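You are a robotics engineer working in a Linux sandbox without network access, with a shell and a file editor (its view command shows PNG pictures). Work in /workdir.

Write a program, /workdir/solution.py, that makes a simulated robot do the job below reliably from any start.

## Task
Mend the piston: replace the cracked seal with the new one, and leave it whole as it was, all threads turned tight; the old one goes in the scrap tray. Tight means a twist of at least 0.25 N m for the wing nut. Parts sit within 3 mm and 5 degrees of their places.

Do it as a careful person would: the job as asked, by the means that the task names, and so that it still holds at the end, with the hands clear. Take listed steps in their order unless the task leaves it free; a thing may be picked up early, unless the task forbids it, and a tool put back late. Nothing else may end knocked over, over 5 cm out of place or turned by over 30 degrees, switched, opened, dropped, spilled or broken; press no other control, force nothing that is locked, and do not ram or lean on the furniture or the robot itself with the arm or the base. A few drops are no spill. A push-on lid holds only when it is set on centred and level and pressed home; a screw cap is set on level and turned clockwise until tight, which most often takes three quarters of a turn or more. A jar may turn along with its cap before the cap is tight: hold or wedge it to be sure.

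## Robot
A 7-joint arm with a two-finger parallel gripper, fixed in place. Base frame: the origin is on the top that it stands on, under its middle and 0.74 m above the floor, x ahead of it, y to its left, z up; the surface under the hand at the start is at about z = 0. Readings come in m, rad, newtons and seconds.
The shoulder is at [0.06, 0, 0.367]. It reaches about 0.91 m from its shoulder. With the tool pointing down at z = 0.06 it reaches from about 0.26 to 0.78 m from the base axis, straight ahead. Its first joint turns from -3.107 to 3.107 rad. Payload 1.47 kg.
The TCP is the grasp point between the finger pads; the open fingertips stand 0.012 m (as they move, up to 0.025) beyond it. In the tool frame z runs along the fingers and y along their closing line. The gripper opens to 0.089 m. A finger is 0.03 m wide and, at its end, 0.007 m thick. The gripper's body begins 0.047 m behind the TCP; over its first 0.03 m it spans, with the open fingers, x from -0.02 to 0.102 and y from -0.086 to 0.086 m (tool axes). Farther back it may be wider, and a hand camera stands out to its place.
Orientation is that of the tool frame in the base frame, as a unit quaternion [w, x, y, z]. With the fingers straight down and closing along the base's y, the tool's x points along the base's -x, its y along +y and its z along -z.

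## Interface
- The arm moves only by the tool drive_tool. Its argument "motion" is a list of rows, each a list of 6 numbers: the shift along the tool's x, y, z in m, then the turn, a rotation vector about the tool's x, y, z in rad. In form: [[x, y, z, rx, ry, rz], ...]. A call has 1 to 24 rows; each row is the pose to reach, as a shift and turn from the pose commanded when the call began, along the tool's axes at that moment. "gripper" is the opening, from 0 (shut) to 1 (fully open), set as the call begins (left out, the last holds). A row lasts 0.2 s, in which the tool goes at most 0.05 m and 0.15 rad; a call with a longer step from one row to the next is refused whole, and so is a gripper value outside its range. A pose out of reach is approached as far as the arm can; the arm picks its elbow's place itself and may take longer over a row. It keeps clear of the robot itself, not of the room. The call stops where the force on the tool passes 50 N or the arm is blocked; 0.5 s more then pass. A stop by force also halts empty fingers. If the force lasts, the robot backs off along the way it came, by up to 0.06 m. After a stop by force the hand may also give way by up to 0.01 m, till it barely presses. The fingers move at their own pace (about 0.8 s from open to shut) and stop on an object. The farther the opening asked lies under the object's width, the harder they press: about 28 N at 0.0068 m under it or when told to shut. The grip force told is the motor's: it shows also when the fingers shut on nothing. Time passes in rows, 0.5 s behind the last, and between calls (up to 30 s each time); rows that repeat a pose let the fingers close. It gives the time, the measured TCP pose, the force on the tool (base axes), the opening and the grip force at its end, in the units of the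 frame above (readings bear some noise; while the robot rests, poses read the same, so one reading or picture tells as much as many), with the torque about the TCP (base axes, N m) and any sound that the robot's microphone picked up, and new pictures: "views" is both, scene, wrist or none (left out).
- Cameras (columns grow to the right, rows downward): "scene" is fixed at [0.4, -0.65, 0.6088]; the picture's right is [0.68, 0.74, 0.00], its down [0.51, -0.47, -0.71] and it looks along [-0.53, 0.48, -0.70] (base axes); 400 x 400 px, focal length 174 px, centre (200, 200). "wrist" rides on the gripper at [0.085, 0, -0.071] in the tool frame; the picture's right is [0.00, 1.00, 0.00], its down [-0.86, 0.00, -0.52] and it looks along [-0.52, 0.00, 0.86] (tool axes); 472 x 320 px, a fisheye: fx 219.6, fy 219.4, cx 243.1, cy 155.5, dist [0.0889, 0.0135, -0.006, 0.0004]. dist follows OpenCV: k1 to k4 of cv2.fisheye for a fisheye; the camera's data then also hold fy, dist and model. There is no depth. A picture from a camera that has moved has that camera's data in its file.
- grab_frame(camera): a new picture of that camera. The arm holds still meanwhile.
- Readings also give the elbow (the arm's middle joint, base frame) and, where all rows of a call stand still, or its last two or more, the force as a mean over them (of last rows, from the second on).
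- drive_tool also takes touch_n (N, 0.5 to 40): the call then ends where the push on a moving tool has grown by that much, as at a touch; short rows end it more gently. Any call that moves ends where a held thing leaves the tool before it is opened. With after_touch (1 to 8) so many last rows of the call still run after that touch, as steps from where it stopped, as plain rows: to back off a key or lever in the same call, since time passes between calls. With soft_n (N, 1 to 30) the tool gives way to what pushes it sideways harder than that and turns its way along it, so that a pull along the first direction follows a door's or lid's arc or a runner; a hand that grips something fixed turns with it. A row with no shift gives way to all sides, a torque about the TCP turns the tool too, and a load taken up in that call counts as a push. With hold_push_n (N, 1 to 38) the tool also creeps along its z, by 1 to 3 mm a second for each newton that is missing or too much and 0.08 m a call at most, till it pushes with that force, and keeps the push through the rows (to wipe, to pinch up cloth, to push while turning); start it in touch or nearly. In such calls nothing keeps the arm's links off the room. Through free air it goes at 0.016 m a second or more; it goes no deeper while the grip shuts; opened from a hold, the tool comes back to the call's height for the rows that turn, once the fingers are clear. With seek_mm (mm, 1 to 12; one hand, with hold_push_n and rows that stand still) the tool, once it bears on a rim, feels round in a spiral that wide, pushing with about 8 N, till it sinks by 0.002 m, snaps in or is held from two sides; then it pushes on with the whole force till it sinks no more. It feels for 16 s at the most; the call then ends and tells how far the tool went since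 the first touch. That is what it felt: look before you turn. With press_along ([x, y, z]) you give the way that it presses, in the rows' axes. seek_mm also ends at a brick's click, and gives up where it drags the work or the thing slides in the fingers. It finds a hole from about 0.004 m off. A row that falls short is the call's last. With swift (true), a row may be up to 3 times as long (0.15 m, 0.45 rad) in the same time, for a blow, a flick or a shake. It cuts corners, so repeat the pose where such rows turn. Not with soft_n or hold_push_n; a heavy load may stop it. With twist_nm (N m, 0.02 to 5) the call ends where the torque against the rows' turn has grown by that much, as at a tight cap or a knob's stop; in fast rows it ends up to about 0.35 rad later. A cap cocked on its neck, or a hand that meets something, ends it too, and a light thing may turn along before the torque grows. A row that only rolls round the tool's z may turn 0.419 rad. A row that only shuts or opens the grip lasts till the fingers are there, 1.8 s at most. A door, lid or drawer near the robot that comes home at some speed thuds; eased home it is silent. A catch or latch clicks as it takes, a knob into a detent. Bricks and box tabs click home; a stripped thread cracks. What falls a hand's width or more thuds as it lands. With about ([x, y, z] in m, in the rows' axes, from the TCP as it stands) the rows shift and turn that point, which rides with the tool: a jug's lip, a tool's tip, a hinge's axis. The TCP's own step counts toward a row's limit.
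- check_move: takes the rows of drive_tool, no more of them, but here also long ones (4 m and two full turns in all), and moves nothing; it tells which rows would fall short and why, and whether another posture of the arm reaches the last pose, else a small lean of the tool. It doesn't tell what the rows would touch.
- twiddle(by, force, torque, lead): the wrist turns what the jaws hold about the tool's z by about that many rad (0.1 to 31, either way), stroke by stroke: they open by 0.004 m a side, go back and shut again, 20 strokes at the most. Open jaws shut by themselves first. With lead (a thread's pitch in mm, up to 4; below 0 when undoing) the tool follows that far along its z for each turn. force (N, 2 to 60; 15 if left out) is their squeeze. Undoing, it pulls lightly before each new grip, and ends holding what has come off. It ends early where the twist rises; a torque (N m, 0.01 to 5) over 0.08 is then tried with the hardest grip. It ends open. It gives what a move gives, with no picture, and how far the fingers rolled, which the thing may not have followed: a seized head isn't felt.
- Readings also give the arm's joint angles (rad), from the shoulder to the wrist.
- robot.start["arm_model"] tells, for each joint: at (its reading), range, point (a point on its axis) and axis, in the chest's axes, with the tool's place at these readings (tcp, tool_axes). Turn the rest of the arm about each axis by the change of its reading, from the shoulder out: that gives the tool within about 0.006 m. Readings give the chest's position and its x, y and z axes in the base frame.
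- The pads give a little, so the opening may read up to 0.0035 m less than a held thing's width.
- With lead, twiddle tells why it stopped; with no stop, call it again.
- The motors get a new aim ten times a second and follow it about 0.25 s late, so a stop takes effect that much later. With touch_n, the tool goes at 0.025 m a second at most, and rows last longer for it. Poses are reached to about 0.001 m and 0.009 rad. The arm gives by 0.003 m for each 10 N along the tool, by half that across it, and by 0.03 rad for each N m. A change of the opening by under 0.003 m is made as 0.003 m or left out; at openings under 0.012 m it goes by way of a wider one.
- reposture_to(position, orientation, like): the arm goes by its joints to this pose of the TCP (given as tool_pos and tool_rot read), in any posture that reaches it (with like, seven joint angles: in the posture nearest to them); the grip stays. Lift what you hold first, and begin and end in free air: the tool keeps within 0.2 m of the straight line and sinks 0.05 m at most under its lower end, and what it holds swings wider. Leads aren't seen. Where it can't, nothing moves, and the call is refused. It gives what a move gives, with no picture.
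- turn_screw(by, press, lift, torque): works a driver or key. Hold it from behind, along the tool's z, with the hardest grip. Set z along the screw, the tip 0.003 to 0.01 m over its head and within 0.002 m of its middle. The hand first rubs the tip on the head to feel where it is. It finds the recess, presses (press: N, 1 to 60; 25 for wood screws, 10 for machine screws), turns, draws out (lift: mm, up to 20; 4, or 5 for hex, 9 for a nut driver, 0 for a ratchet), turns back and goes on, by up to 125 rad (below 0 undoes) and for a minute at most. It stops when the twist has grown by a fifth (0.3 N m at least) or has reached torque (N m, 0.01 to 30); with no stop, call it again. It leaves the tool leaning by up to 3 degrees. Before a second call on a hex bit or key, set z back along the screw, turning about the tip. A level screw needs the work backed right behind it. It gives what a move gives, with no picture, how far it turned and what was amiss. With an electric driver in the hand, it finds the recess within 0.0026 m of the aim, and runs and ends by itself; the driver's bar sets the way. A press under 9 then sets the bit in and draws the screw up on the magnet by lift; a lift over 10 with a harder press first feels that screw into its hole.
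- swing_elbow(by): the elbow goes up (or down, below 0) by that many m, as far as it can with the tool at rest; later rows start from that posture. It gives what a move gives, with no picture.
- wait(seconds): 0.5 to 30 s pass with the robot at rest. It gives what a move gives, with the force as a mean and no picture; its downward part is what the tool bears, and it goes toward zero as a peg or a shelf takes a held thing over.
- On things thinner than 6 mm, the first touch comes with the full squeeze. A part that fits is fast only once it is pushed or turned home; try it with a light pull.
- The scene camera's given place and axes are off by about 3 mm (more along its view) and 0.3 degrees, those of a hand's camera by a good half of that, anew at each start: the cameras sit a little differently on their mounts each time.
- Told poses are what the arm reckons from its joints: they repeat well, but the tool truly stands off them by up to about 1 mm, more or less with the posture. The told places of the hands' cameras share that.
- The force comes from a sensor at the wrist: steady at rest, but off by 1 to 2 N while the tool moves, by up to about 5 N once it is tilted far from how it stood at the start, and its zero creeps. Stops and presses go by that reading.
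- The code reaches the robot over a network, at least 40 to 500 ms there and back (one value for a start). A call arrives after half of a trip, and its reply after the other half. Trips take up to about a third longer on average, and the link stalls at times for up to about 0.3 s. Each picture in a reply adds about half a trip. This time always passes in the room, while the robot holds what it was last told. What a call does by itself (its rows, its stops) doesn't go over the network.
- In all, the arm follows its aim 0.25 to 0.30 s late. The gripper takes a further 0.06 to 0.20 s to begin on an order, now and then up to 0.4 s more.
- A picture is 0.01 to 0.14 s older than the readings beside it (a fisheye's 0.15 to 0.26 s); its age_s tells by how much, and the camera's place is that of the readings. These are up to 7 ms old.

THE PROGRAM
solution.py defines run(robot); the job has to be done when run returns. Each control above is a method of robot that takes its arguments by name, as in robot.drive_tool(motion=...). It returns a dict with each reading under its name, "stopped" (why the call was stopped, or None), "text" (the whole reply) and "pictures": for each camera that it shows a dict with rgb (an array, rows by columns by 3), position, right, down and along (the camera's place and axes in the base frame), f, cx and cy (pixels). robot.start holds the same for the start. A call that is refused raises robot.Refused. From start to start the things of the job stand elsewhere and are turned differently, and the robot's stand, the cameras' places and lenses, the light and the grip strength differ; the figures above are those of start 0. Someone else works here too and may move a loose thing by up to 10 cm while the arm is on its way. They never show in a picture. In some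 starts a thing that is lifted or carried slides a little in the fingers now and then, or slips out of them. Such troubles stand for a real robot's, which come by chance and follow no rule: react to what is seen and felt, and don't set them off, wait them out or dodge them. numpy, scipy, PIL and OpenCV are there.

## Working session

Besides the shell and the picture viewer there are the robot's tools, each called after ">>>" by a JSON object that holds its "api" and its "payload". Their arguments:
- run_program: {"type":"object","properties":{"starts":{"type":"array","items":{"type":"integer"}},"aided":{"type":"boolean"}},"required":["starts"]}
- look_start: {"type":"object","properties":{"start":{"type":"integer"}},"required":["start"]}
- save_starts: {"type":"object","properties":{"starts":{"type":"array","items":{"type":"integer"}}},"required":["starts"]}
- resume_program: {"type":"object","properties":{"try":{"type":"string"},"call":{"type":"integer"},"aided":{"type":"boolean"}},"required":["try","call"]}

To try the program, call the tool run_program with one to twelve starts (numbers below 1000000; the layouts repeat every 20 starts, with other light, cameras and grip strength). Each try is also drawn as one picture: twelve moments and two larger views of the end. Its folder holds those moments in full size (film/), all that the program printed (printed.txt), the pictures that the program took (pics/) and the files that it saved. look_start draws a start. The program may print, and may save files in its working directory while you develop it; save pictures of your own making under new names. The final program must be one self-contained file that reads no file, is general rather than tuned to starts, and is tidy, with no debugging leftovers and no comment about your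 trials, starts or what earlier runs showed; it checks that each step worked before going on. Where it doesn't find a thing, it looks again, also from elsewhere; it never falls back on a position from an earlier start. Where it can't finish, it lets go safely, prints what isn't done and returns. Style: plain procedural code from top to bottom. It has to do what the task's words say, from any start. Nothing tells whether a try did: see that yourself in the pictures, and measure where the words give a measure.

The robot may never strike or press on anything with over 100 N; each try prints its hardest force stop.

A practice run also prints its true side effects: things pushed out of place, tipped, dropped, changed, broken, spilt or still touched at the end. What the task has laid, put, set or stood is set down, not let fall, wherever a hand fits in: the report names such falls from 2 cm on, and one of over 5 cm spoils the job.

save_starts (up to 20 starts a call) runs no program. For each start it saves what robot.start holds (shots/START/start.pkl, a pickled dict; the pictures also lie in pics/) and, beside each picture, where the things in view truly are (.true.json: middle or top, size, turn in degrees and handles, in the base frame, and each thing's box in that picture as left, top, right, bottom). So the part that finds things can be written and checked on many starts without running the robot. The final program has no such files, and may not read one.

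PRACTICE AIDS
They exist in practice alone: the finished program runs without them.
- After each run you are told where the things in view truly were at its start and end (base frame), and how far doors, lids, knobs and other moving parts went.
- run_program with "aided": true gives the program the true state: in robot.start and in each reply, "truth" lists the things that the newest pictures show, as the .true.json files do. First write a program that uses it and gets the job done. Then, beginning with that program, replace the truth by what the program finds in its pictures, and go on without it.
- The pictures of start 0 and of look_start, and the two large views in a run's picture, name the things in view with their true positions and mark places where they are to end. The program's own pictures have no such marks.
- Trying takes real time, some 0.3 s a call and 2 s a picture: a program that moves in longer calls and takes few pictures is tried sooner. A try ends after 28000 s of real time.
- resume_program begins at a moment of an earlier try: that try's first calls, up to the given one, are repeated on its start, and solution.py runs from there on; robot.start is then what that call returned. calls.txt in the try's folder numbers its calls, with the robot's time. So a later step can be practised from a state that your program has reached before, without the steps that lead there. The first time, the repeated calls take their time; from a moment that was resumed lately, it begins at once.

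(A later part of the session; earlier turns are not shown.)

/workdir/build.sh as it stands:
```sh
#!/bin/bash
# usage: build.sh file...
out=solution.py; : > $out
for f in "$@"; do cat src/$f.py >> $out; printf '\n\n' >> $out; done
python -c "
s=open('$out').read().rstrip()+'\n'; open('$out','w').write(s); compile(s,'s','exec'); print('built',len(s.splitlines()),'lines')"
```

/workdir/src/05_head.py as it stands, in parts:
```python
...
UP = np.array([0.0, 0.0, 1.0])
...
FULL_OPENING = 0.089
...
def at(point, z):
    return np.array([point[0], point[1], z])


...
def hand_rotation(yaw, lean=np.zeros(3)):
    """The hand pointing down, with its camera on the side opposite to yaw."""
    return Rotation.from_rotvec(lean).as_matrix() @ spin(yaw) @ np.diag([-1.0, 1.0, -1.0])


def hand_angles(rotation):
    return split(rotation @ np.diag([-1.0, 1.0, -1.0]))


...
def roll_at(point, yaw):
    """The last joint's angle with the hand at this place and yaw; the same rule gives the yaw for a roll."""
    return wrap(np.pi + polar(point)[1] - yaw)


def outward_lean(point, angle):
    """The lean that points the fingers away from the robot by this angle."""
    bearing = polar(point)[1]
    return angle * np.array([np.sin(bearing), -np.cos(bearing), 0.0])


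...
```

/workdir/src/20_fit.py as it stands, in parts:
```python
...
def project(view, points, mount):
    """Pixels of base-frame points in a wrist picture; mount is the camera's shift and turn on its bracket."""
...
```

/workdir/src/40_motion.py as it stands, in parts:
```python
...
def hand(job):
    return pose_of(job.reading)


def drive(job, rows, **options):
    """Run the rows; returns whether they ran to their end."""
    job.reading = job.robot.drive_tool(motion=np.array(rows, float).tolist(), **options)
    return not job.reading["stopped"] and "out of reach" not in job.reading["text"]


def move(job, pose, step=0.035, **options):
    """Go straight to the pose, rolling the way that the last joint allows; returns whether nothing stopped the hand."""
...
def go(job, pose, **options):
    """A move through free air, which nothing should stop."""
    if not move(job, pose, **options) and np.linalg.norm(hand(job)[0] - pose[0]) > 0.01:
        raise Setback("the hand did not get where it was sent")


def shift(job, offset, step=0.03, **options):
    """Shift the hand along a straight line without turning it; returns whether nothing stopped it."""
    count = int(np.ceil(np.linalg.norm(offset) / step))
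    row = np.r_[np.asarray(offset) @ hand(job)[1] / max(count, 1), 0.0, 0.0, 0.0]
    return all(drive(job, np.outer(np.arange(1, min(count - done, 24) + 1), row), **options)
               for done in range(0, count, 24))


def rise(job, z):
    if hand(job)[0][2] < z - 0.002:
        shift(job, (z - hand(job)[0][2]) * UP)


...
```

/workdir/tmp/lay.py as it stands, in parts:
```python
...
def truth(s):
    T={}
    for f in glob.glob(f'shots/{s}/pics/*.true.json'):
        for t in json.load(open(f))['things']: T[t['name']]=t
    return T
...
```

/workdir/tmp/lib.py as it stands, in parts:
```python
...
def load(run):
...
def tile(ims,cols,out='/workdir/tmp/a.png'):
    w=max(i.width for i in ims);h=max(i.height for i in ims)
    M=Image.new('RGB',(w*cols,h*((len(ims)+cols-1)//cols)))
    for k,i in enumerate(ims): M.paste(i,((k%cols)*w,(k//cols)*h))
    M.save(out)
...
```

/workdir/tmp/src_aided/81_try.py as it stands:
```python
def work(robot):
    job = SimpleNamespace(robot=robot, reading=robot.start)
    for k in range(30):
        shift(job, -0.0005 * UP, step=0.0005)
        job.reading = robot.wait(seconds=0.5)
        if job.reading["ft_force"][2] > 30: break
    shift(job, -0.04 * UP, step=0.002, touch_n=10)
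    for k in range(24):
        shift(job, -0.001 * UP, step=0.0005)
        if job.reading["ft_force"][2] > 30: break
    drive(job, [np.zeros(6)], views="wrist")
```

```bash
cd /workdir; f=runs/018_start29/log.txt; n=$(grep -n "SETBACK" $f | head -1 | cut -d: -f1); sed -n "$((n-40)),$((n+75))p" $f | cut -c1-220
```

```text
   #246 drive 503.7 [ 106.4 -388.3  167.2] y104 0.0258 [0.2, 1.1, -0.5] 0.0 
      truth valve weight [0.106, -0.388, 0.141] -151.0000 1 [-0.3  0.2 26.2]
   #247 drive 504.5 [ 106.3 -388.5  167.6] y104 0.0258 [0.2, 1.2, -0.4] 0.0 
in hand valve weight 0.5486
check valve weight [-0.2 -0.   0.2] [ 0.  -1.2  0. ]
   #248 drive 505.7 [ 105.2 -389.1  162.3] y104 0.0258 [-0.3, 1.1, -0.5] 0.0 
      truth valve weight [0.106, -0.389, 0.136] -150.0000 0 [ 0.2 -0.7 26.3]
   #249 drive 510.8 [ 105.4 -388.8  152. ] y104 0.0258 [-0.1, 1.3, -0.8] 0.0 
      truth valve weight [0.106, -0.388, 0.126] -150.0000 0 [-0.5 -0.7 26. ]
probe valve weight [0. 0. 0.] [ -0.4   0.2 117.4] [-0.1, 1.3, -0.8]
   #250 drive 513.5 [ 106.  -388.6  133.2] y104 0.0258 [-0.2, 0.9, -0.5] 0.0 
      truth valve weight [0.106, -0.388, 0.107] -150.0000 0 [-0.5 -0.  26.2]
   #251 drive 515.5 [ 106.  -389.1  129.9] y104 0.0258 [0.1, 0.7, 0.2] -0.01 stopped in row 7: TOUCH
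      truth valve weight [0.106, -0.389, 0.104] -150.0000 0 [-0.   0.1 25.9]
seated valve weight [ 0.2 -0.1 95.3] [0.1, 0.7, 0.2]
   #252 drive 516.9 [ 106.  -389.1  129.9] y104 0.0381 [0.0, 0.8, 0.2] 0.0 
   #253 drive 518.2 [ 105.9 -388.6  160.2] y104 0.0381 [0.0, 1.0, 0.2] -0.01 
   #254 drive 519.1 [ 106.2 -388.6  184.9] y104 0.0381 [-0.3, 0.9, -0.2] -0.01 
   #255 drive 521.0 [ 106.1 -389.3  184.7] y148 0.0884 [-0.3, 1.0, -0.2] -0.02 
   #256 drive 521.9 [ 106.3 -389.3  184.7] y148 0.0884 [-0.1, 1.1, -0.2] -0.01 
   #257 drive 525.3 [ 105.9 -389.3  185.4] y45 0.0884 [-0.2, 0.6, 0.1] -0.01 
   #258 drive 526.2 [ 106.2 -389.2  185.5] y45 0.0884 [-0.3, 0.7, 0.3] -0.01 
recognise valve weight [ 106.  -388.6   95.1] 0.0000 0.4528 0.4535
===== screw_on wing nut
grip wing nut 0.0287 0.0212 True [0. 0. 0.]
   #259 drive 528.4 [ 196.1 -314.2  184.9] y90 0.0517 [0.1, 1.1, 0.2] -0.01 
   #260 drive 529.9 [ 195.  -313.8   77. ] y89 0.0517 [0.1, 1.1, 0.1] -0.01 
   #261 drive 530.8 [ 195.2 -313.7   77.8] y89 0.0517 [0.0, 1.1, 0.0] -0.01 
recognise wing nut [ 196.1 -315.2    0. ] 89.5540 0.6877 0.3307
grip wing nut 0.0282 0.0212 True [0. 0. 0.]
   #262 drive 532.5 [ 196.  -316.1   55.9] y90 0.0415 [0.1, 0.9, 0.3] -0.02 
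   #263 drive 534.5 [ 195.9 -314.7   28.3] y89 0.0415 [-0.2, 1.4, 0.2] -0.01 
   #264 drive 535.8 [ 195.6 -314.6   28.3] y89 0.0211 [0.1, 0.7, 0.2] -0.01 
   #265 drive 536.7 [ 195.6 -314.6   28.3] y89 0.0211 [-0.1, 1.1, 0.2] -0.01 
in hand wing nut 0.6343
   #266 drive 538.7 [ 196.4 -314.9  185.2] y89 0.0 [0.2, 0.7, 0.3] -0.01 heard: thud stopped in row 6: the held thing left the tool; the commanded pose is now the measured one
      truth wing nut [0.13, -0.301, 0.009] 76.0000 123 
   #267 drive 541.2 [ 105.4 -388.8  184.8] y160 0.0 [-0.1, 1.1, 0.5] -0.02 
   #268 drive 542.0 [ 104.8 -388.4  178.2] y160 0.0 [0.1, 0.9, 0.4] -0.01 
   #269 drive 543.1 [ 106.1 -389.3  162.1] y160 0.0 [0.0, 1.1, 0.4] -0.01 
SETBACK the wing nut slipped out of the fingers
   #270 drive 544.4 [ 105.3 -389.   161.6] y160 0.0326 [0.1, 1.0, 0.4] 0.0 
   #271 drive 545.3 [ 105.5 -388.5  185.7] y160 0.0326 [0.3, 0.7, 0.1] -0.01 
   #272 drive 547.0 [ 106.2 -389.4  184. ] y148 0.0887 [0.1, 1.2, 0.3] 0.0 
   #273 drive 547.8 [ 106.2 -389.4  184. ] y148 0.0887 [0.1, 1.3, 0.2] -0.01 
   #274 drive 551.2 [ 105.7 -388.9  185. ] y45 0.0887 [0.0, 1.0, 0.2] 0.0 
   #275 drive 552.1 [ 105.8 -389.   185.2] y45 0.0887 [0.0, 1.0, 0.3] 0.0 
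recognise wing nut [ 105.3 -388.6  110.4] 146.6775 0.1673 0.0305
   #276 drive 554.3 [ 106.  -388.   330.7] y45 0.0887 [0.0, 1.0, 0.2] -0.01 
   #277 drive 556.4 [ -53.4 -456.5  379.2] y76 0.0887 [0.1, 1.0, 0.7] 0.0 
   #278 drive 557.3 [ -53.4 -456.6  379.2] y76 0.0887 [0.2, 0.9, 0.6] 0.0 
   #279 drive 559.2 [  36.2 -379.2  379.2] y87 0.0887 [-0.3, 0.9, 0.5] 0.02 
   #280 drive 560.1 [  36.3 -379.1  379. ] y86 0.0887 [-0.1, 0.8, 0.2] 0.01 
   #281 drive 562.0 [ 123.6 -525.9  379.8] y97 0.0887 [-0.3, 0.7, 0.2] 0.01 
   #282 drive 562.9 [ 123.  -525.6  379.9] y97 0.0887 [-0.1, 0.8, 0.3] 0.0 
   #283 drive 564.9 [ 276.4 -417.3  380.5] y118 0.0887 [-0.4, 0.8, 0.2] 0.0 
   #284 drive 565.7 [ 275.8 -417.4  379.9] y118 0.0887 [-0.1, 0.8, 0.3] -0.03 
   #285 drive 567.4 [ 171.4 -363.2  380.3] y107 0.0887 [-0.3, 0.7, 0.3] -0.01 
   #286 drive 568.3 [ 171.4 -363.3  380.2] y107 0.0887 [-0.1, 0.5, 0.2] -0.01 
spot tray [ 334.3 -538.8    0. ] 0.7666
spots wing nut [(([ 131., -289.]), 0.32), (([-252., -781.]), 0.24), (([ 123., -316.]), 0.24), (([-194., -809.]), 0.18), (([ -87., -724.]), 0.17), (([-162., -551.]), 0.17)]
   #287 drive 573.7 [ 130.4 -289.   184.7] y-144 0.0887 [0.3, 0.5, 0.4] -0.02 
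   #288 drive 574.6 [ 130.2 -289.3  185.2] y-144 0.0887 [0.2, 0.5, 0.6] -0.01 
   #289 drive 579.5 [ 130.6 -289.1  184.5] y50 0.0887 [0.2, 0.7, 0.5] -0.01 
   #290 drive 582.6 [ 131.  -288.7  185.3] y-45 0.0887 [0.2, 0.8, 0.1] -0.01 
   #291 drive 583.5 [ 131.  -288.7  185.2] y-45 0.0887 [0.3, 0.8, 0.3] -0.01 
recognise wing nut [ 132.9 -300.4    1.4] 90.0597 0.1851 0.1573
   #292 drive 589.0 [ 126.5 -306.8  184.8] y121 0.0887 [0.2, 0.7, 0.4] 0.0 
   #293 drive 592.1 [ 123.3 -315.9  185.7] y-144 0.0887 [0.0, 0.8, 0.6] 0.0 
   #294 drive 593.0 [ 123.4 -316.1  185.8] y-144 0.0887 [0.0, 0.7, 0.5] 0.0 
   #295 drive 598.0 [ 123.5 -316.3  185.2] y49 0.0887 [0.1, 0.6, 0.2] -0.01 
   #296 drive 601.3 [ 123.1 -317.   185. ] y-48 0.0887 [0.4, 0.7, 0.2] 0.0 
   #297 drive 602.2 [ 123.1 -317.   184.9] y-48 0.0887 [0.5, 0.7, 0.2] 0.0 
recognise wing nut [ 133.8 -301.1    3.5] 93.1846 0.2191 0.1590
   #298 drive 604.4 [ 123.6 -315.9  330.2] y-48 0.0887 [0.3, 0.6, 0.5] -0.01 
   #299 drive 609.3 [ 174.8 -443.5  375.2] y91 0.0887 [0.1, 0.6, 0.2] -0.02 
   #300 drive 610.4 [ 179.7 -454.1  379.4] y105 0.0887 [0.1, 0.3, 0.6] -0.02 
   #301 drive 611.2 [ 179.6 -454.1  379.1] y105 0.0887 [0.2, 0.5, 0.4] -0.02 
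   #302 drive 612.8 [ 220.9 -343.9  380.2] y115 0.0887 [0.3, 0.1, 0.4] -0.02 
   #303 drive 613.7 [ 220.7 -344.4  380.2] y115 0.0887 [0.4, 0.1, 0.4] -0.03 
   #304 drive 615.6 [ 367.6 -431.9  380.6] y125 0.0887 [-0.2, 0.4, 0.2] -0.01 
   #305 drive 616.5 [ 366.9 -431.9  380.5] y125 0.0887 [0.0, 0.5, 0.1] -0.02 
   #306 drive 618.6 [ 450.  -262.3  379.9] y146 0.0887 [0.0, 0.4, 0.3] -0.03 
   #307 drive 619.5 [ 450.  -262.4  379.9] y146 0.0887 [0.0, 0.5, 0.4] -0.04 
   #308 drive 621.0 [ 331.4 -266.4  379.5] y136 0.0887 [0.1, 0.6, 0.8] -0.04 
   #309 drive 621.9 [ 332.4 -265.7  379.6] y136 0.0887 [-0.1, 0.4, 0.8] -0.02 
spot tray [ 334.4 -537.5    0. ] 0.7634
spots wing nut [(([ 131., -289.]), 0.33), (([-229., -824.]), 0.27), (([ 126., -314.]), 0.25), (([-267., -789.]), 0.24), (([-174., -559.]), 0.23), (([-257., -734.]), 0.21)]
   #310 drive 626.6 [ 129.7 -288.9  185. ] y-144 0.0887 [0.3, 0.7, 0.5] 0.0 
   #311 drive 627.5 [ 130.  -288.8  185.3] y-144 0.0887 [0.3, 0.7, 0.6] 0.0 
   #312 drive 629.2 [ 130.9 -288.7  330.5] y-144 0.0887 [0.3, 1.0, 0.4] -0.01 
   #313 repos 630.7 [ 130.8 -288.9  330.7] y-144 0.0887 [0.5, 0.8, 0.5] 0.0 
   #314 drive 635.6 [ 130.3 -288.4  237.7] y50 0.0887 [0.2, 0.8, 0.3] 0.0 
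   #315 drive 638.6 [ 131.4 -289.5  184.5] y-45 0.0887 [0.0, 0.6, 0.7] 0.0 
   #316 drive 639.5 [ 131.3 -289.5  185.3] y-45 0.0887 [0.2, 0.6, 0.4] -0.01 
recognise wing nut [ 131.4 -287.7    1.2] 45.2544 0.1942 0.1039
   #317 drive 641.8 [ 130.8 -288.7  330.1] y-45 0.0887 [0.1, 0.7, 1.0] -0.01 
   #318 repos 643.4 [ 131.  -289.   330.2] y-45 0.0887 [0.0, 0.9, 0.5] 0.0 
   #319 drive 648.3 [ 127.6 -304.3  237.9] y121 0.0887 [0.0, 0.5, 0.6] 0.0 
   #320 drive 651.4 [ 125.6 -314.6  184.7] y-145 0.0887 [0.3, 0.7, 0.5] -0.01 
   #321 drive 652.3 [ 125.6 -314.5  184.8] y-145 0.0887 [0.4, 0.5, 0.5] -0.01 
   #322 drive 654.2 [ 125.5 -314.2  330.4] y-145 0.0887 [0.0, 0.6, 0.4] -0.01 
   #323 repos 655.9 [ 125.5 -313.9  330. ] y-145 0.0887 [0.1, 0.6, 0.7] 0.01 
   #324 drive 660.8 [ 125.5 -314.3  238.1] y48 0.0887 [0.3, 0.9, 0.4] 0.0 
   #325 drive 663.9 [ 126.9 -313.8  185. ] y-47 0.0887 [0.1, 0.4, 0.5] 0.0 
   #326 drive 664.7 [ 126.8 -313.8  185. ] y-47 0.0887 [0.2, 0.6, 0.4] 0.0 
recognise wing nut [ 133.4 -300.9    3.7] 91.7282 0.2148 0.1669
   #327 drive 667.0 [ 126.1 -313.   330.9] y-47 0.0887 [0.2, 0.2, 0.6] -0.01 
   #328 repos 668.5 [ 126.1 -312.9  330.7] y-47 0.0887 [0.1, 0.7, 0.9] -0.01 
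   #329 drive 672.3 [-258.6 -345.1  379.8] y47 0.0887 [0.7, 0.3, 0.4] -0.01 
   #330 drive 673.2 [-258.  -345.8  379.9] y47 0.0887 [0.3, 0.3, 0.5] -0.01 
   #331 repos 674.9 [-257.8 -345.5  379.3] y47 0.0887 [0.5, 0.5, 1.0] 0.0 
   #332 drive 677.1 [-143.6 -322.6  380.2] y58 0.0887 [0.1, 0.5, 0.7] 0.02 
   #333 drive 678.9 [-142.6 -322.   380.1] y58 0.0887 [0.2, 0.2, 0.7] -0.01 
   #334 drive 680.8 [-137.7 -492.4  379.4] y68 0.0887 [0.2, 0.7, 0.5] 0.0 
   #335 drive 681.6 [-137.8 -491.9  379.7] y68 0.0887 [0.3, 0.7, 0.7] 0.0 
```

View /workdir/runs/018_start29/film.png

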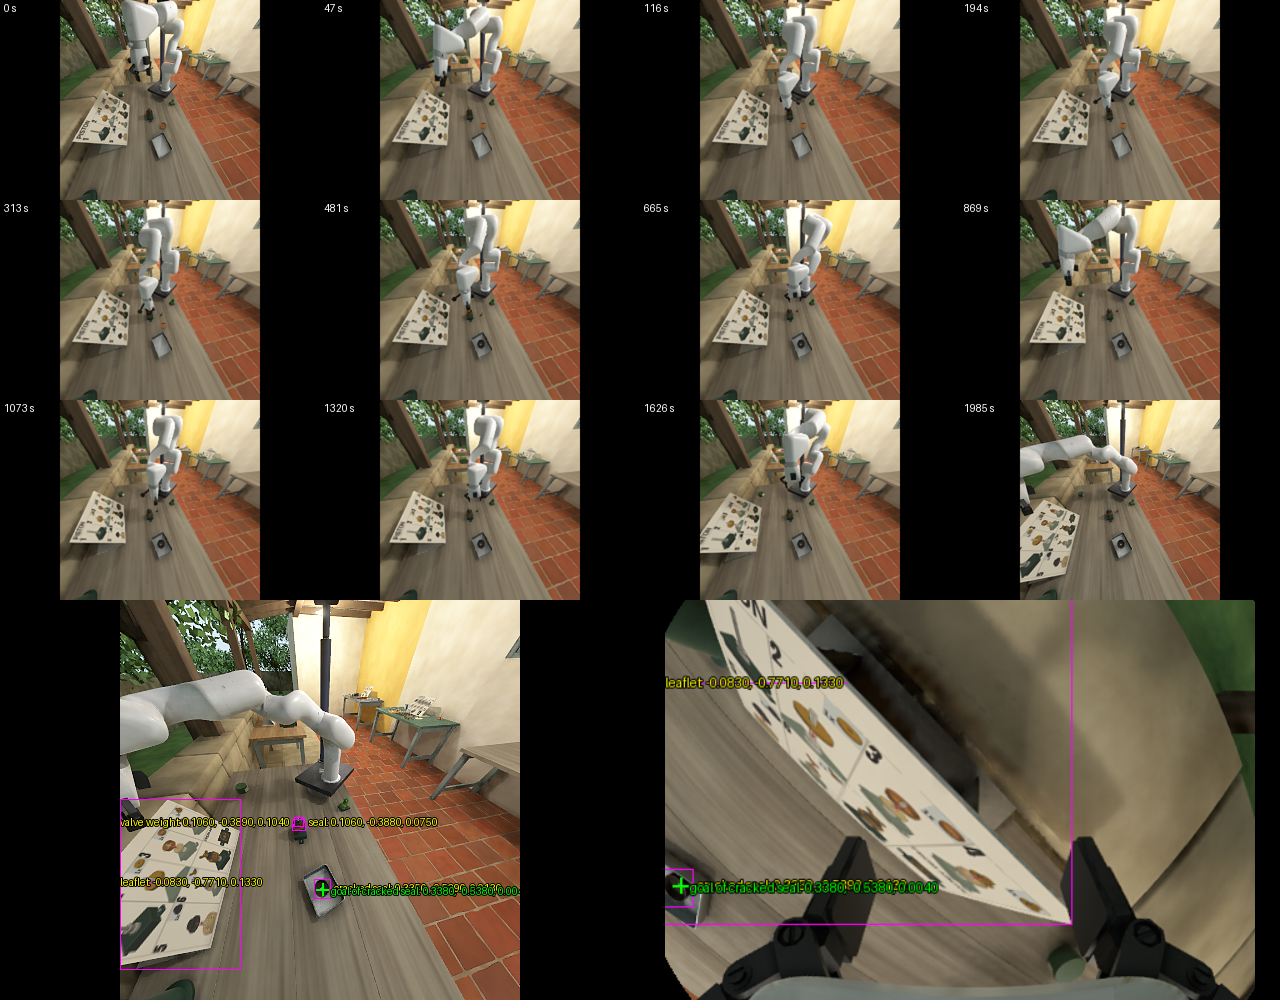

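```bash
cd /workdir; f=runs/018_start29/log.txt; grep -n "truth leaflet\|truth frog\|SETBACK\|stopped.*force\|blocked" $f | cut -c1-240 | tail -30; n=$(grep -n "stopped.*force" $f | head -1 | cut -d: -f1); sed -n "$((n-12)),$((n+12))p" $f | cut -c1-260
```

```text
861:      truth leaflet [-0.139, -0.676, 0.133] 143.0000 0 
887:SETBACK the wing nut is not to be seen
928:      truth leaflet [-0.153, -0.698, 0.145] 141.0000 8 
931:      truth leaflet [-0.14, -0.685, 0.133] 141.0000 0 
933:   #729 drive 1534.4 [-214.8 -625.   193.8] y-4 0.0884 [5.6, 5.0, 13.5] 0.16 stops so far: 1, the hardest at 50 N stopped in row 5: the force on the tool passed its limit at 50 N (the readings are from after the stop); the commanded pos
934:      truth leaflet [-0.162, -0.714, 0.152] 138.0000 14 
936:      truth leaflet [-0.159, -0.711, 0.152] 139.0000 15 
939:      truth leaflet [-0.137, -0.691, 0.133] 140.0000 0 
1006:SETBACK the wing nut is not to be seen
1041:   #818 drive 1734.1 [-209.6 -640.7  233.6] y78 0.0898 [0.8, 3.1, 0.2] -0.01 stops so far: 2, the hardest at 152 N stopped in row 5: the force on the tool passed its limit at 152 N (the readings are from after the stop); the commanded 
1042:      truth leaflet [-0.123, -0.707, 0.141] 143.0000 5 
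1043:SETBACK the hand did not get where it was sent
1046:      truth leaflet [-0.116, -0.699, 0.133] 143.0000 0 
1082:      truth leaflet [-0.132, -0.742, 0.151] 136.0000 13 
1084:      truth leaflet [-0.13, -0.746, 0.151] 135.0000 13 
1086:      truth leaflet [-0.102, -0.728, 0.133] 140.0000 0 
1088:   #854 drive 1813.3 [-186.1 -651.5  205.9] y2 0.0887 [2.6, 2.2, 2.0] 0.0 stops so far: 3, the hardest at 152 N stopped in row 5: the force on the tool passed its limit at 50 N (the readings are from after the stop); the commanded pose
1089:      truth leaflet [-0.114, -0.747, 0.15] 138.0000 12 
1090:SETBACK the hand did not get where it was sent
1092:      truth leaflet [-0.118, -0.77, 0.155] 134.0000 17 
1094:      truth leaflet [-0.082, -0.743, 0.133] 141.0000 0 
1135:      truth leaflet [-0.104, -0.79, 0.163] 132.0000 30 
1138:      truth leaflet [-0.077, -0.753, 0.133] 140.0000 0 
1141:      truth leaflet [-0.095, -0.782, 0.142] 135.0000 7 
1145:      truth leaflet [-0.083, -0.77, 0.133] 135.0000 0 
1148:      truth leaflet [-0.084, -0.772, 0.133] 135.0000 0 
1188:   #934 drive 1983.2 [-159.7 -745.1  261.2] y94 0.0877 [1.8, -0.3, 6.8] 0.02 stops so far: 4, the hardest at 152 N stopped in row 5: the force on the tool passed its limit at 60 N (the readings are from after the stop); the commanded p
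1189:      truth leaflet [-0.087, -0.776, 0.136] 135.0000 3 
1190:SETBACK the hand did not get where it was sent
1192:      truth leaflet [-0.083, -0.771, 0.133] 135.0000 0 
   #720 drive 1516.8 [ 124.  -314.1  185.3] y-48 0.0887 [0.6, 0.7, 0.8] 0.0 
   #721 drive 1517.7 [ 123.9 -314.4  185.3] y-48 0.0887 [0.3, 0.4, 0.6] 0.0 
recognise wing nut [ 133.5 -300.8    3.2] 92.3100 0.2040 0.1684
   #722 drive 1519.9 [ 124.3 -314.7  330.5] y-48 0.0887 [0.3, 0.1, 0.8] 0.0 
   #723 repos 1521.3 [ 124.3 -315.   330.1] y-48 0.0887 [0.1, 0.5, 0.8] 0.01 
   #724 drive 1525.2 [-217.  -621.   331.6] y76 0.0887 [0.2, 0.5, 0.9] -0.01 
   #725 drive 1526.9 [-220.2 -624.2  199.2] y75 0.0887 [1.9, 6.6, 19.9] -0.21 
      truth leaflet [-0.153, -0.698, 0.145] 141.0000 8 
   #726 drive 1527.8 [-219.7 -624.3  198.7] y75 0.0887 [1.8, 6.9, 19.5] -0.23 
   #727 drive 1529.7 [-221.3 -624.3  315.2] y75 0.0887 [0.4, 0.6, 1.0] 0.0 
      truth leaflet [-0.14, -0.685, 0.133] 141.0000 0 
   #728 drive 1532.4 [-215.2 -622.1  330.1] y-4 0.0887 [0.5, 0.6, 0.7] 0.0 
   #729 drive 1534.4 [-214.8 -625.   193.8] y-4 0.0884 [5.6, 5.0, 13.5] 0.16 stops so far: 1, the hardest at 50 N stopped in row 5: the force on the tool passed its limit at 50 N (the readings are from after the stop); the commanded pose is now the measured on
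      truth leaflet [-0.162, -0.714, 0.152] 138.0000 14 
   #730 drive 1535.2 [-215.3 -624.6  194.8] y-4 0.0881 [3.3, 2.4, 7.4] 0.06 stops so far: 1, the hardest at 50 N
      truth leaflet [-0.159, -0.711, 0.152] 139.0000 15 
recognise wing nut [-233.1 -637.7    2.9] 140.6164 0.1270 0.0499
   #731 drive 1538.3 [-215.6 -624.8  326.9] y-4 0.0887 [0.3, 0.2, 0.9] 0.01 stops so far: 1, the hardest at 50 N
      truth leaflet [-0.137, -0.691, 0.133] 140.0000 0 
   #732 drive 1542.6 [ 180.5 -455.9  381.3] y105 0.0887 [0.2, 0.5, 1.0] -0.03 stops so far: 1, the hardest at 50 N
   #733 drive 1544.3 [ 180.  -455.9  381.5] y105 0.0887 [0.1, 0.4, 0.6] -0.02 stops so far: 1, the hardest at 50 N
   #734 drive 1546.0 [ 221.  -343.7  380.2] y115 0.0887 [0.3, 0.2, 0.9] -0.02 stops so far: 1, the hardest at 50 N
   #735 drive 1546.9 [ 220.8 -344.2  380.3] y115 0.0887 [0.1, 0.3, 0.9] -0.01 stops so far: 1, the hardest at 50 N
   #736 drive 1548.8 [ 367.6 -432.4  380. ] y125 0.0887 [0.2, 0.3, 0.6] -0.03 stops so far: 1, the hardest at 50 N
   #737 drive 1549.6 [ 367.1 -432.5  380.8] y125 0.0887 [0.1, 0.4, 0.8] -0.03 stops so far: 1, the hardest at 50 N
```

```bash
cd /workdir; for s in 21 24 31; do f=runs/018_start$s/log.txt; n=$(grep -n "SETBACK" $f | head -1 | cut -d: -f1); echo "== $s"; sed -n "$((n-14)),$((n+3))p" $f | cut -c1-250; done
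```

```text
== 21
===== fit_on spreader
grip spreader 0.0251 0.0240 True [0. 0. 0.]
   #217 drive 509.6 [ 132.3 -439.8  185.4] y165 0.0541 [-0.1, -0.6, -0.6] 0.01 
   #218 drive 511.1 [ 132.9 -439.    90. ] y165 0.0541 [-0.6, -0.2, -0.6] 0.01 
   #219 drive 512.2 [ 132.9 -438.9   90.3] y165 0.0541 [-0.5, -0.5, -0.4] 0.0 
recognise spreader [ 133.3 -441.5    0. ] -0.7735 0.5127 0.2932
grip spreader 0.0289 0.0240 True [0. 0. 0.]
   #220 drive 514.5 [ 132.8 -439.4  186. ] y165 0.0541 [-0.2, -0.6, -0.5] 0.01 
   #221 drive 518.8 [ 132.8 -441.5  184.1] y30 0.044 [-0.1, -0.3, -0.4] 0.01 
   #222 drive 520.5 [ 133.1 -441.7   67.9] y30 0.044 [-0.5, -0.5, -0.4] -0.02 
      truth spreader [0.174, -0.482, 0.013] 121.0000 0 
   #223 drive 522.6 [ 133.5 -440.9   40.6] y30 0.044 [-0.6, -0.4, -0.6] 0.01 
      truth spreader [0.199, -0.507, 0.013] 122.0000 0 
   #224 drive 524.3 [ 133.3 -441.    41.4] y30 0.0 [-0.4, -0.2, -0.6] 0.0 
SETBACK the fingers did not close on the spreader
   #225 drive 526.0 [ 133.4 -441.    41.3] y30 0.036 [-0.3, -0.2, -0.6] 0.0 
   #226 drive 527.8 [ 133.5 -441.   185. ] y30 0.036 [-0.2, -0.6, -0.2] 0.01 
   #227 drive 529.8 [ 134.2 -440.4  329.9] y30 0.036 [-0.5, -0.4, -0.3] 0.0 
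== 24
   #206 drive 425.2 [ 348.9 -199.4  184.8] y94 0.0887 [0.0, 0.8, 0.3] 0.01 
   #207 drive 426.0 [ 348.7 -199.3  184.9] y94 0.0887 [-0.1, 0.7, 0.4] 0.0 
recognise seal [ 348.7 -199.3   66.1] 0.0000 0.5631 0.4566
===== fit_on spreader
grip spreader 0.0236 0.0240 True [0. 0. 0.]
   #208 drive 428.2 [ 350.4 -320.6  185.3] y105 0.054 [0.2, 1.0, 0.2] 0.0 
   #209 drive 429.4 [ 350.5 -320.9   90.6] y105 0.054 [0.3, 0.6, 0.3] 0.0 
   #210 drive 430.3 [ 350.3 -320.6   90.6] y105 0.054 [-0.2, 0.9, 0.4] 0.0 
recognise spreader [ 350.1 -320.4    0. ] 44.9481 0.7370 0.4514
grip spreader 0.0236 0.0240 True [0. 0. 0.]
   #211 drive 432.2 [ 349.7 -319.9   68.3] y105 0.044 [0.0, 0.5, 0.1] 0.0 
      truth spreader [0.289, -0.282, 0.013] 173.0000 0 
   #212 drive 434.0 [ 350.3 -321.1   40.9] y105 0.044 [-0.2, 1.0, 0.3] 0.0 
   #213 drive 435.4 [ 350.3 -321.1   40.9] y105 0.0 [-0.1, 0.9, 0.2] -0.01 
SETBACK the fingers did not close on the spreader
   #214 drive 436.6 [ 350.3 -321.1   40.8] y105 0.036 [0.0, 1.0, 0.1] -0.01 
   #215 drive 438.4 [ 350.4 -319.8  185.2] y105 0.036 [0.2, 0.9, 0.2] 0.0 
   #216 drive 439.8 [ 349.8 -200.3  184.7] y94 0.0887 [0.1, 0.6, 0.3] 0.0 
== 31
   #235 drive 575.9 [ 147.6 -334.2  186.1] y105 0.0561 [-0.5, 0.2, -0.4] 0.01 
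   #236 drive 577.5 [ 148.9 -335.1   84.6] y105 0.0561 [-0.4, 0.3, 0.4] 0.02 
   #237 drive 578.7 [ 148.9 -334.7   84.7] y105 0.0561 [-0.6, 0.4, -0.1] 0.02 
recognise valve weight [ 148.  -334.9    0. ] 0.0000 0.5992 0.5454
grip valve weight 0.0365 0.0260 True [0. 0. 0.]
   #238 drive 581.0 [ 147.5 -335.1   62.4] y105 0.0459 [-0.3, -0.3, -0.3] 0.03 
   #239 drive 583.2 [ 148.  -334.1   34.8] y105 0.0459 [0.2, 0.2, -0.3] 0.02 
   #240 drive 584.8 [ 147.9 -334.6   35.2] y105 0.0261 [-0.1, -0.1, 0.0] 0.03 
   #241 drive 586.1 [ 147.9 -334.6   35.2] y105 0.0261 [-0.1, -0.2, -0.1] 0.02 
in hand valve weight 0.4299
   #242 drive 588.5 [ 147.7 -333.8  185.5] y105 0.0261 [-0.7, 0.2, -1.1] 0.02 
      truth valve weight [0.147, -0.333, 0.159] 120.0000 0 [-0.8  0.4 26.5]
   #243 drive 590.3 [ 260.3 -408.5  185. ] y118 0.0 [-0.3, 0.2, -0.8] 0.02 heard: thud stopped in row 5: the held thing left the tool; the commanded pose is now the measured one
      truth valve weight [0.199, -0.364, 0.009] 111.0000 0 
SETBACK the hand did not get where it was sent
   #244 drive 591.9 [ 260.3 -408.8  185.1] y118 0.0381 [-0.2, 0.3, -0.4] 0.02 
   #245 drive 594.3 [ 282.9 -423.8  184.6] y170 0.0888 [-0.7, 0.2, -0.5] 0.02 
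   #246 drive 595.5 [ 282.8 -423.8  184.8] y169 0.0888 [-0.7, 0.2, -0.5] 0.02 
```

```bash
cd /workdir; ls runs | wc -l; for f in runs/*/log.txt; do grep -H -A3 "held thing left" $f | grep "truth\|held thing" | sed 's/stopped in row.*//; s/runs.//; s/.log.txt//' | cut -c1-150; done
```

```text
51
013_start2:   #108 drive 257.1 [ 141.3 -423.5  144.4] y105 0.0097 [-0.2, 0.2, -0.2] 0.01 
013_start6:   #89 drive 209.3 [ 225.9 -438.   185.1] y164 0.0 [0.0, -0.2, -0.5] 0.0 
013_start6-      truth wing nut [0.155, -0.457, 0.013] -69.0000 0 
014_start13:   #134 drive 317.2 [ 177.1 -460.5  132.2] y105 0.0097 [1.0, 0.0, -0.1] -0.01 
014_start13:   #150 drive 346.0 [ 176.7 -459.1  127.8] y105 0.0097 [0.1, -0.1, 0.1] -0.03 
014_start13:   #260 drive 556.7 [ 244.9 -671.3  147.2] y120 0.0 [0.0, -0.2, -0.4] -0.01 
014_start13-      truth spreader [0.249, -0.681, 0.021] 59.0000 0 
014_start13-      truth cracked seal [0.248, -0.68, 0.013] 64.0000 0 
014_start19:   #98 drive 233.8 [ 141.  -353.4  185.2] y-176 0.0 [-0.1, -0.1, 0.3] -0.01 
014_start19:   #130 drive 288.9 [ 140.6 -353.7  178.8] y105 0.0 [-0.1, -0.4, 0.3] 0.0 
014_start19:   #321 drive 603.2 [ 143.1 -353.3  181.4] y-4 0.0 [0.3, 0.3, 0.6] 0.02 
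017_start6:   #279 drive 550.1 [  56.9 -297.   123.3] y93 0.0 [0.6, 0.1, -0.3] 0.0 
017_start6-      truth wing nut [0.079, -0.296, 0.013] 95.0000 0 
018_start25:   #221 drive 445.2 [ -17.9 -292.4  131.9] y60 0.0 [0.9, 0.1, -0.7] -0.03 
018_start25:   #255 drive 500.6 [ -17.4 -292.3  145.6] y90 0.0 [0.7, 0.1, -1.1] -0.01 
018_start25-      truth spreader [-0.021, -0.294, 0.013] 105.0000 0 
018_start29:   #266 drive 538.7 [ 196.4 -314.9  185.2] y89 0.0 [0.2, 0.7, 0.3] -0.01 heard: thud 
018_start29-      truth wing nut [0.13, -0.301, 0.009] 76.0000 123 
018_start31:   #243 drive 590.3 [ 260.3 -408.5  185. ] y118 0.0 [-0.3, 0.2, -0.8] 0.02 heard: thud 
018_start31-      truth valve weight [0.199, -0.364, 0.009] 111.0000 0 
```

```bash
cd /workdir; python - <<'E'
exec(open('tmp/lib.py').read())
V,m,rod=load('018_start29/')
vs=[v for v in V if v.n in (278,280,286,288,291,294,297)]
t=[v.truth.get('wing nut') for v in vs]
print(t[-1])
ims=[]
for v in vs:
    px=project(v,np.array([0.130,-0.301,0.009]),m); c=np.round(px).astype(int)-40
    ims.append(Image.fromarray(np.uint8(255*(v.rgb/255)**0.7)).crop((c[0],c[1],c[0]+80,c[1]+80)).resize((320,320),Image.BICUBIC))
tile(ims,4)
E
```

```text
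{'name': 'wing nut', 'centre': [0.13, -0.301, 0.009], 'size': [0.052, 0.022, 0.025], 'yaw': 76.0, 'tilt': 123, 'foot_top_z': [-0.007, 0.025]}
```

View /workdir/tmp/a.png

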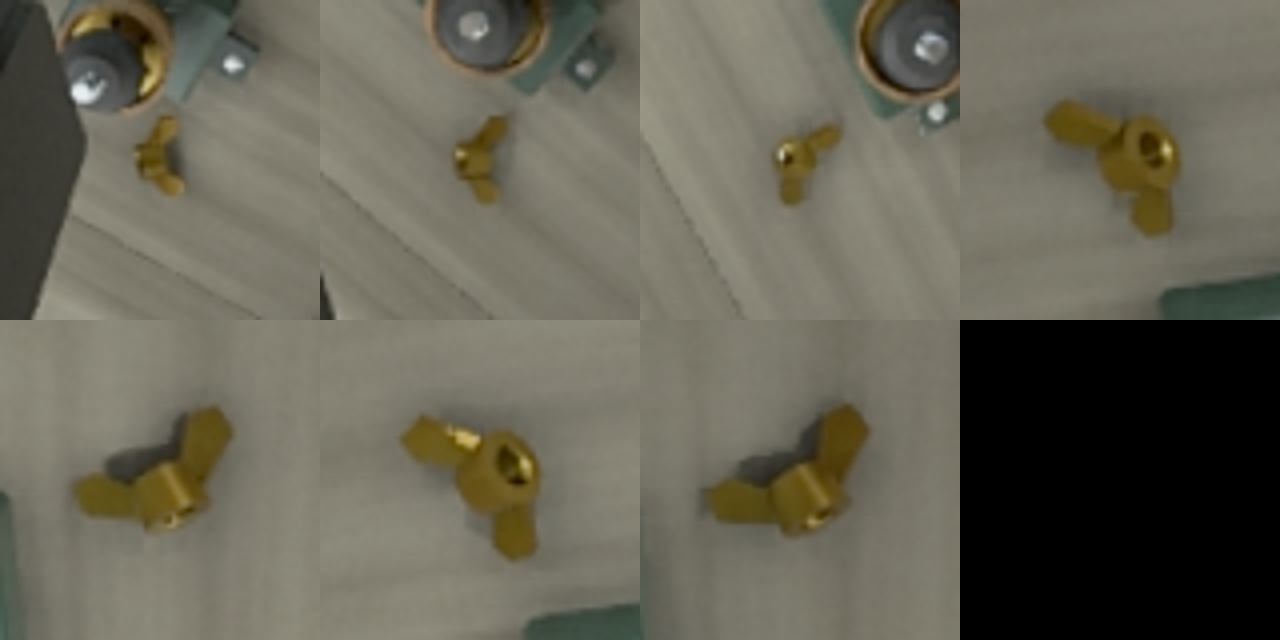

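```bash
cd /workdir; f=runs/014_start13/log.txt; a=$(grep -n "#126 " $f | cut -d: -f1); b=$(grep -n "#176 " $f | cut -d: -f1); sed -n "${a},${b}p" $f | cut -c1-200; cat src/81_try.py; cat runs/016_start13/log.txt | cut -c1-200 | head -60
```

```text
   #126 drive 303.8 [ 112.3 -348.2  130.1] y105 0.0888 [0.3, 0.1, 0.1] -0.02 
   #127 drive 304.9 [ 112.3 -348.1  130.1] y105 0.0888 [0.3, 0.1, 0.0] -0.02 
===== park spreader
   #128 drive 306.4 [ 112.3 -348.1  184.7] y105 0.0888 [0.5, -0.2, 0.1] -0.01 
   #129 drive 308.1 [ 177.4 -460.1  185. ] y105 0.044 [0.7, -0.2, -0.5] 0.0 
   #130 drive 309.4 [ 176.3 -459.   149.7] y105 0.044 [0.4, -0.1, 0.2] -0.01 
   #131 drive 312.2 [ 177.  -460.1  109.7] y105 0.044 [0.4, -0.2, 0.2] 0.0 
   #132 drive 313.8 [ 176.9 -459.9  109.7] y105 0.0239 [0.2, -0.2, 0.0] -0.01 
   #133 drive 314.9 [ 176.9 -459.9  109.7] y105 0.0239 [0.1, -0.3, 0.0] -0.01 
closed spreader [-1.   0.  40.7] [-0.5  0.  40.7]
in hand spreader [-1.   0.  40.7] [-1.4 -0.   0.7] 0.3190
   #134 drive 317.2 [ 177.1 -460.5  132.2] y105 0.0097 [1.0, 0.0, -0.1] -0.01 stopped in row 6: the held thing left the tool; the commanded pose is now the measured one
SETBACK the spreader does not come off the rod
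   #135 drive 318.3 [ 177.1 -460.5  132.2] y105 0.0097 [0.9, -0.4, 0.0] -0.07 
   #136 drive 320.4 [ 176.9 -460.6  132. ] y105 0.0888 [0.5, -0.2, -0.1] -0.02 
   #137 drive 321.7 [ 177.  -460.   185.5] y105 0.0888 [0.4, -0.1, -0.1] 0.0 
FIND spreader
   #138 drive 323.4 [ 176.3 -460.2  300.1] y105 0.0888 [0.2, -0.2, -0.2] -0.01 
   #139 drive 326.3 [ 320.7 -426.9  379.9] y121 0.0888 [0.6, -0.2, 0.0] -0.05 
   #140 drive 328.2 [ 322.3 -426.2  380. ] y121 0.0888 [0.4, -0.2, -0.1] -0.04 
   #141 drive 330.3 [ 197.6 -543.6  379.6] y105 0.0888 [0.7, -0.2, -0.3] -0.07 
   #142 drive 331.4 [ 197.5 -543.3  379.4] y104 0.0888 [0.6, -0.1, -0.1] -0.07 
   #143 drive 333.5 [  35.  -499.3  379.3] y87 0.0888 [0.7, -0.1, -0.1] -0.06 
   #144 drive 334.7 [  34.8 -499.5  379.3] y87 0.0888 [0.5, 0.0, -0.1] -0.07 
FOUND {'name': 'spreader', 'centre': [0.177, -0.46, 0.083], 'size': [0.047, 0.047, 0.026], 'yaw': 135.0, 'tilt': 0, 'foot_top_z': [0.07, 0.096]}
   #145 drive 337.2 [ 177.2 -461.1  185.7] y105 0.0444 [0.3, 0.0, 0.4] -0.01 
   #146 drive 338.5 [ 176.6 -460.1  149.3] y105 0.0444 [0.4, -0.1, 0.2] 0.0 
   #147 drive 341.0 [ 177.1 -459.3  110.6] y105 0.0444 [0.2, -0.1, 0.2] -0.01 
   #148 drive 342.8 [ 177.  -459.1  110.7] y105 0.0239 [0.2, -0.1, 0.1] -0.01 
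   #149 drive 343.9 [ 177.  -459.1  110.7] y105 0.0239 [0.2, -0.1, 0.2] -0.01 
closed spreader [ 1.5  0.1 40.7] [ 0.9  0.3 40.7]
in hand spreader [ 1.5  0.  40.7] [-2.1  0.   1.7] 0.3236
   #150 drive 346.0 [ 176.7 -459.1  127.8] y105 0.0097 [0.1, -0.1, 0.1] -0.03 stopped in row 5: the held thing left the tool; the commanded pose is now the measured one
SETBACK the spreader does not come off the rod
   #151 drive 347.1 [ 176.8 -459.1  127.8] y105 0.0097 [0.3, -0.2, 0.1] -0.09 
   #152 drive 349.2 [ 176.7 -459.1  127.8] y105 0.0888 [0.2, -0.1, 0.1] -0.02 
   #153 drive 350.5 [ 176.8 -458.4  185. ] y105 0.0888 [-0.3, 0.2, 0.2] -0.02 
FIND spreader
   #154 drive 352.2 [ 176.9 -458.7  299.8] y105 0.0888 [0.3, 0.0, -0.2] -0.01 
   #155 drive 354.3 [ 320.6 -427.4  380.7] y121 0.0888 [0.6, -0.1, -0.1] -0.05 
   #156 drive 355.4 [ 320.7 -427.3  380.5] y121 0.0888 [0.6, -0.3, -0.2] -0.05 
   #157 drive 357.5 [ 198.  -542.4  379.6] y105 0.0888 [0.6, 0.1, -0.2] -0.07 
   #158 drive 358.6 [ 197.9 -542.4  379.6] y105 0.0888 [0.7, -0.1, -0.1] -0.07 
   #159 drive 360.7 [  35.4 -498.   379.6] y87 0.0888 [0.6, -0.2, -0.4] -0.06 
   #160 drive 361.8 [  35.2 -498.3  380. ] y87 0.0888 [0.6, -0.1, -0.1] -0.06 
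FOUND {'name': 'spreader', 'centre': [0.177, -0.46, 0.083], 'size': [0.047, 0.047, 0.026], 'yaw': 135.0, 'tilt': 0, 'foot_top_z': [0.069, 0.096]}
   #161 drive 364.3 [ 176.7 -460.9  184.9] y105 0.044 [0.2, -0.3, 0.5] -0.01 
   #162 drive 365.4 [ 176.3 -460.   150.1] y105 0.044 [0.2, 0.0, 0.2] -0.02 
   #163 drive 368.1 [ 177.3 -458.9  108.7] y105 0.044 [0.1, -0.1, -0.1] -0.01 
   #164 drive 370.2 [ 177.3 -459.4  109.1] y105 0.0239 [-0.1, -0.3, 0.5] -0.01 
   #165 drive 371.3 [ 177.3 -459.4  109.1] y105 0.0239 [-0.1, -0.4, 0.4] -0.01 
closed spreader [-0.4  0.1 40.1] [ 0.4  0.5 40.1]
in hand spreader [-0.4  0.  40.1] [-1.2 -0.   0.5] 0.3065
   #166 drive 375.6 [ 178.1 -459.9  185.3] y105 0.0239 [0.2, -0.2, -1.4] -0.01 
      truth spreader [0.178, -0.46, 0.159] 135.0000 0 [ 0.1  0.2 26.3]
      truth cracked seal [0.178, -0.46, 0.15] 135.0000 0 [ 0.1  0.2 35.3]
   #167 drive 377.5 [ 323.6 -544.9  183.9] y120 0.0239 [0.0, -0.3, -1.1] -0.01 
      truth spreader [0.323, -0.545, 0.157] 150.0000 1 [-0.2  0.4 26.9]
      truth cracked seal [0.323, -0.545, 0.149] 150.0000 0 [-0.2  0.3 34.9]
   #168 drive 379.2 [ 325.4 -545.4   69.9] y120 0.0239 [0.4, -0.3, -1.0] 0.0 
      truth spreader [0.326, -0.545, 0.043] 150.0000 0 [-0.1 -0.5 26.9]
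      truth cracked seal [0.325, -0.545, 0.035] 150.0000 1 [-0.6  0.4 34.9]
   #169 drive 380.4 [ 325.1 -544.5   69.9] y120 0.0239 [0.2, -0.1, -1.2] -0.01 
check spreader [-0.2 -0.   0.7] [-0.  13.5 -0. ] 0.4024
   #170 drive 382.1 [ 323.9 -544.4   47.2] y120 0.0239 [0.6, 0.1, -1.3] -0.01 
      truth spreader [0.324, -0.545, 0.02] 150.0000 0 [ 0.5  0.3 27.2]
      truth cracked seal [0.324, -0.545, 0.011] 150.0000 3 [ 0.4  0.3 36.2]
   #171 drive 384.9 [ 323.9 -544.9   43.1] y120 0.0239 [0.3, -0.1, 0.1] 0.01 stopped in row 9: TOUCH
      truth spreader [0.324, -0.545, 0.017] 150.0000 0 [ 0.   0.  26.1]
      truth cracked seal [0.324, -0.545, 0.008] 150.0000 0 [ 0.   0.  35.1]
set down spreader True [ 323.8 -544.6    3. ]
   #172 drive 386.2 [ 323.9 -544.9   43. ] y120 0.036 [0.3, -0.2, 0.1] 0.0 
   #173 drive 387.7 [ 323.9 -544.3   72.6] y120 0.036 [0.3, -0.1, 0.0] -0.01 
   #174 drive 389.0 [ 323.8 -543.8  130.5] y120 0.036 [0.4, -0.1, 0.0] -0.02 
   #175 drive 390.7 [ 324.2 -544.2  130.7] y120 0.0888 [0.3, -0.1, 0.1] -0.02 
   #176 drive 391.9 [ 324.3 -544.2  130.7] y120 0.0888 [0.4, 0.0, 0.1] -0.02 
def show(job, tag):
    drive(job, [np.zeros(6)], views="wrist")
    T = {t["name"]: t for t in job.reading["truth"] if "centre" in t}
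    print(tag, np.round(hand(job)[0], 4), job.reading["ft_force"], [(T[n]["centre"], T[n]["yaw"], T[n]["tilt"]) for n in ("spreader", "cracked seal") if n in T])

def run(robot):
    job = SimpleNamespace(robot=robot, reading=robot.start)
    show(job, "start")
    shift(job, 0.012 * UP, step=0.004); show(job, "lift")
    shift(job, -0.016 * UP, step=0.001, touch_n=3); show(job, "down")
    drive(job, [[0, 0, 0, 0, 0, a] for a in (0.1, 0.2, 0.3, 0.4)]); show(job, "twist")
    shift(job, 0.012 * UP, step=0.004); show(job, "lift")
    drive(job, [[0, 0, 0, a, 0, 0] for a in (0.1, 0.2)]); show(job, "tilt")
    shift(job, -0.016 * UP, step=0.001, touch_n=4); show(job, "down")
    shift(job, 0.008 * UP, step=0.004); show(job, "lift")
    shift(job, -0.016 * UP, step=0.001, touch_n=10); show(job, "down10")
    shift(job, 0.008 * UP, step=0.004); show(job, "lift")
    shift(job, 0.012 * UP, step=0.004); show(job, "lift")cat: runs/016_start13/log.txt: No such file or directory
```

```bash
cd /workdir; grep "^stack\|^block\|^set down" runs/018_start29/log.txt; python - <<'E'
import pickle
st=pickle.load(open('shots/0/start.pkl','rb'))
for j in st['arm_model']['joints'] if isinstance(st['arm_model'],dict) and 'joints' in st['arm_model'] else [st['arm_model']]: print(j)
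E
cat > src/81_try.py <<'E'
def run(robot):
    job = SimpleNamespace(robot=robot, reading=robot.start, covered=None)
    rise(job, 0.25)
    spot = np.array([0.47, -0.36, 0.0])
    yaw = roll_at(spot, 0.0)
    go(job, (at(spot, 0.25), hand_rotation(yaw)), gripper=0.05 / FULL_OPENING)
    for deg in (0, 30, 50, 60, 68, 76, 84, 0, -30, -38, -46, -54):
        R = hand_rotation(yaw, outward_lean(spot, np.radians(deg)))
        ok = move(job, (at(spot, 0.11), R))
        print(deg, ok, np.round(hand(job)[0], 4), np.round(job.reading["joint angles"], 2), job.reading["ft_force"])
        if not ok:
            print(job.reading["text"][-300:]); continue
        t = shift(job, -0.11 * UP, step=0.002, touch_n=4)
        drive(job, [np.zeros(6)], views="both")
        print("   touch", not t, np.round(hand(job)[0], 4), np.degrees(np.linalg.norm(hand_angles(hand(job)[1])[1])).round(1), job.reading["ft_force"], job.reading["moment"], np.round(job.reading["joint angles"], 2))
        rise(job, 0.11)
E
./build.sh 05_head 10_shapes 20_fit 30_find 35_room 40_motion 81_try
```

```text
stack [ 106. -389.    0.] 134.6558 [-0.2 -1.4  2.4 -8.3  3.1  2.3] 0.4564
block 134.8941 0.2765
set down wing nut [ 196.  -314.6   -1. ]
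set down valve weight [ -14.  -284.6   -0.7]
set down spreader [ 1.052e+02 -5.543e+02 -4.000e-01]
set down cracked seal [ 335.  -539.1    4.3]
{'at': [-2.09701, -0.31276, 0.08604, 2.22146, 0.02775, 1.2329, 1.11701], 'range': [[-3.05433, 3.05433], [-2.02458, 2.05949], [-3.05433, 3.05433], [-0.05236, 3.15905], [-3.05433, 3.05433], [-1.65806, 3.10669], [-3.05433, 3.05433]], 'point': [[0.06, 0.0, 0.0], [0.06, 0.0, 0.0], [0.1053, 0.078, 0.2788], [0.0842, 0.0327, 0.2949], [-0.0667, -0.2818, 0.2541], [-0.0667, -0.2818, 0.2541], [-0.0999, -0.35, 0.157]], 'axis': [[0.0, 0.0, 1.0], [0.8648, -0.5022, 0.0], [0.1545, 0.2661, 0.9515], [0.9026, -0.4296, -0.0265], [-0.4132, -0.8478, -0.3324], [0.8989, -0.4381, -0.0002], [0.0002, 0.001, -1.0]], 'slides': [False, False, False, False, False, False, False], 'tcp': [-0.0999, -0.3499, 0.0072], 'tool_axes': [[-1.0, -0.0004, -0.0002], [-0.0004, 1.0, 0.001], [0.0002, 0.001, -1.0]]}
built 693 lines
```

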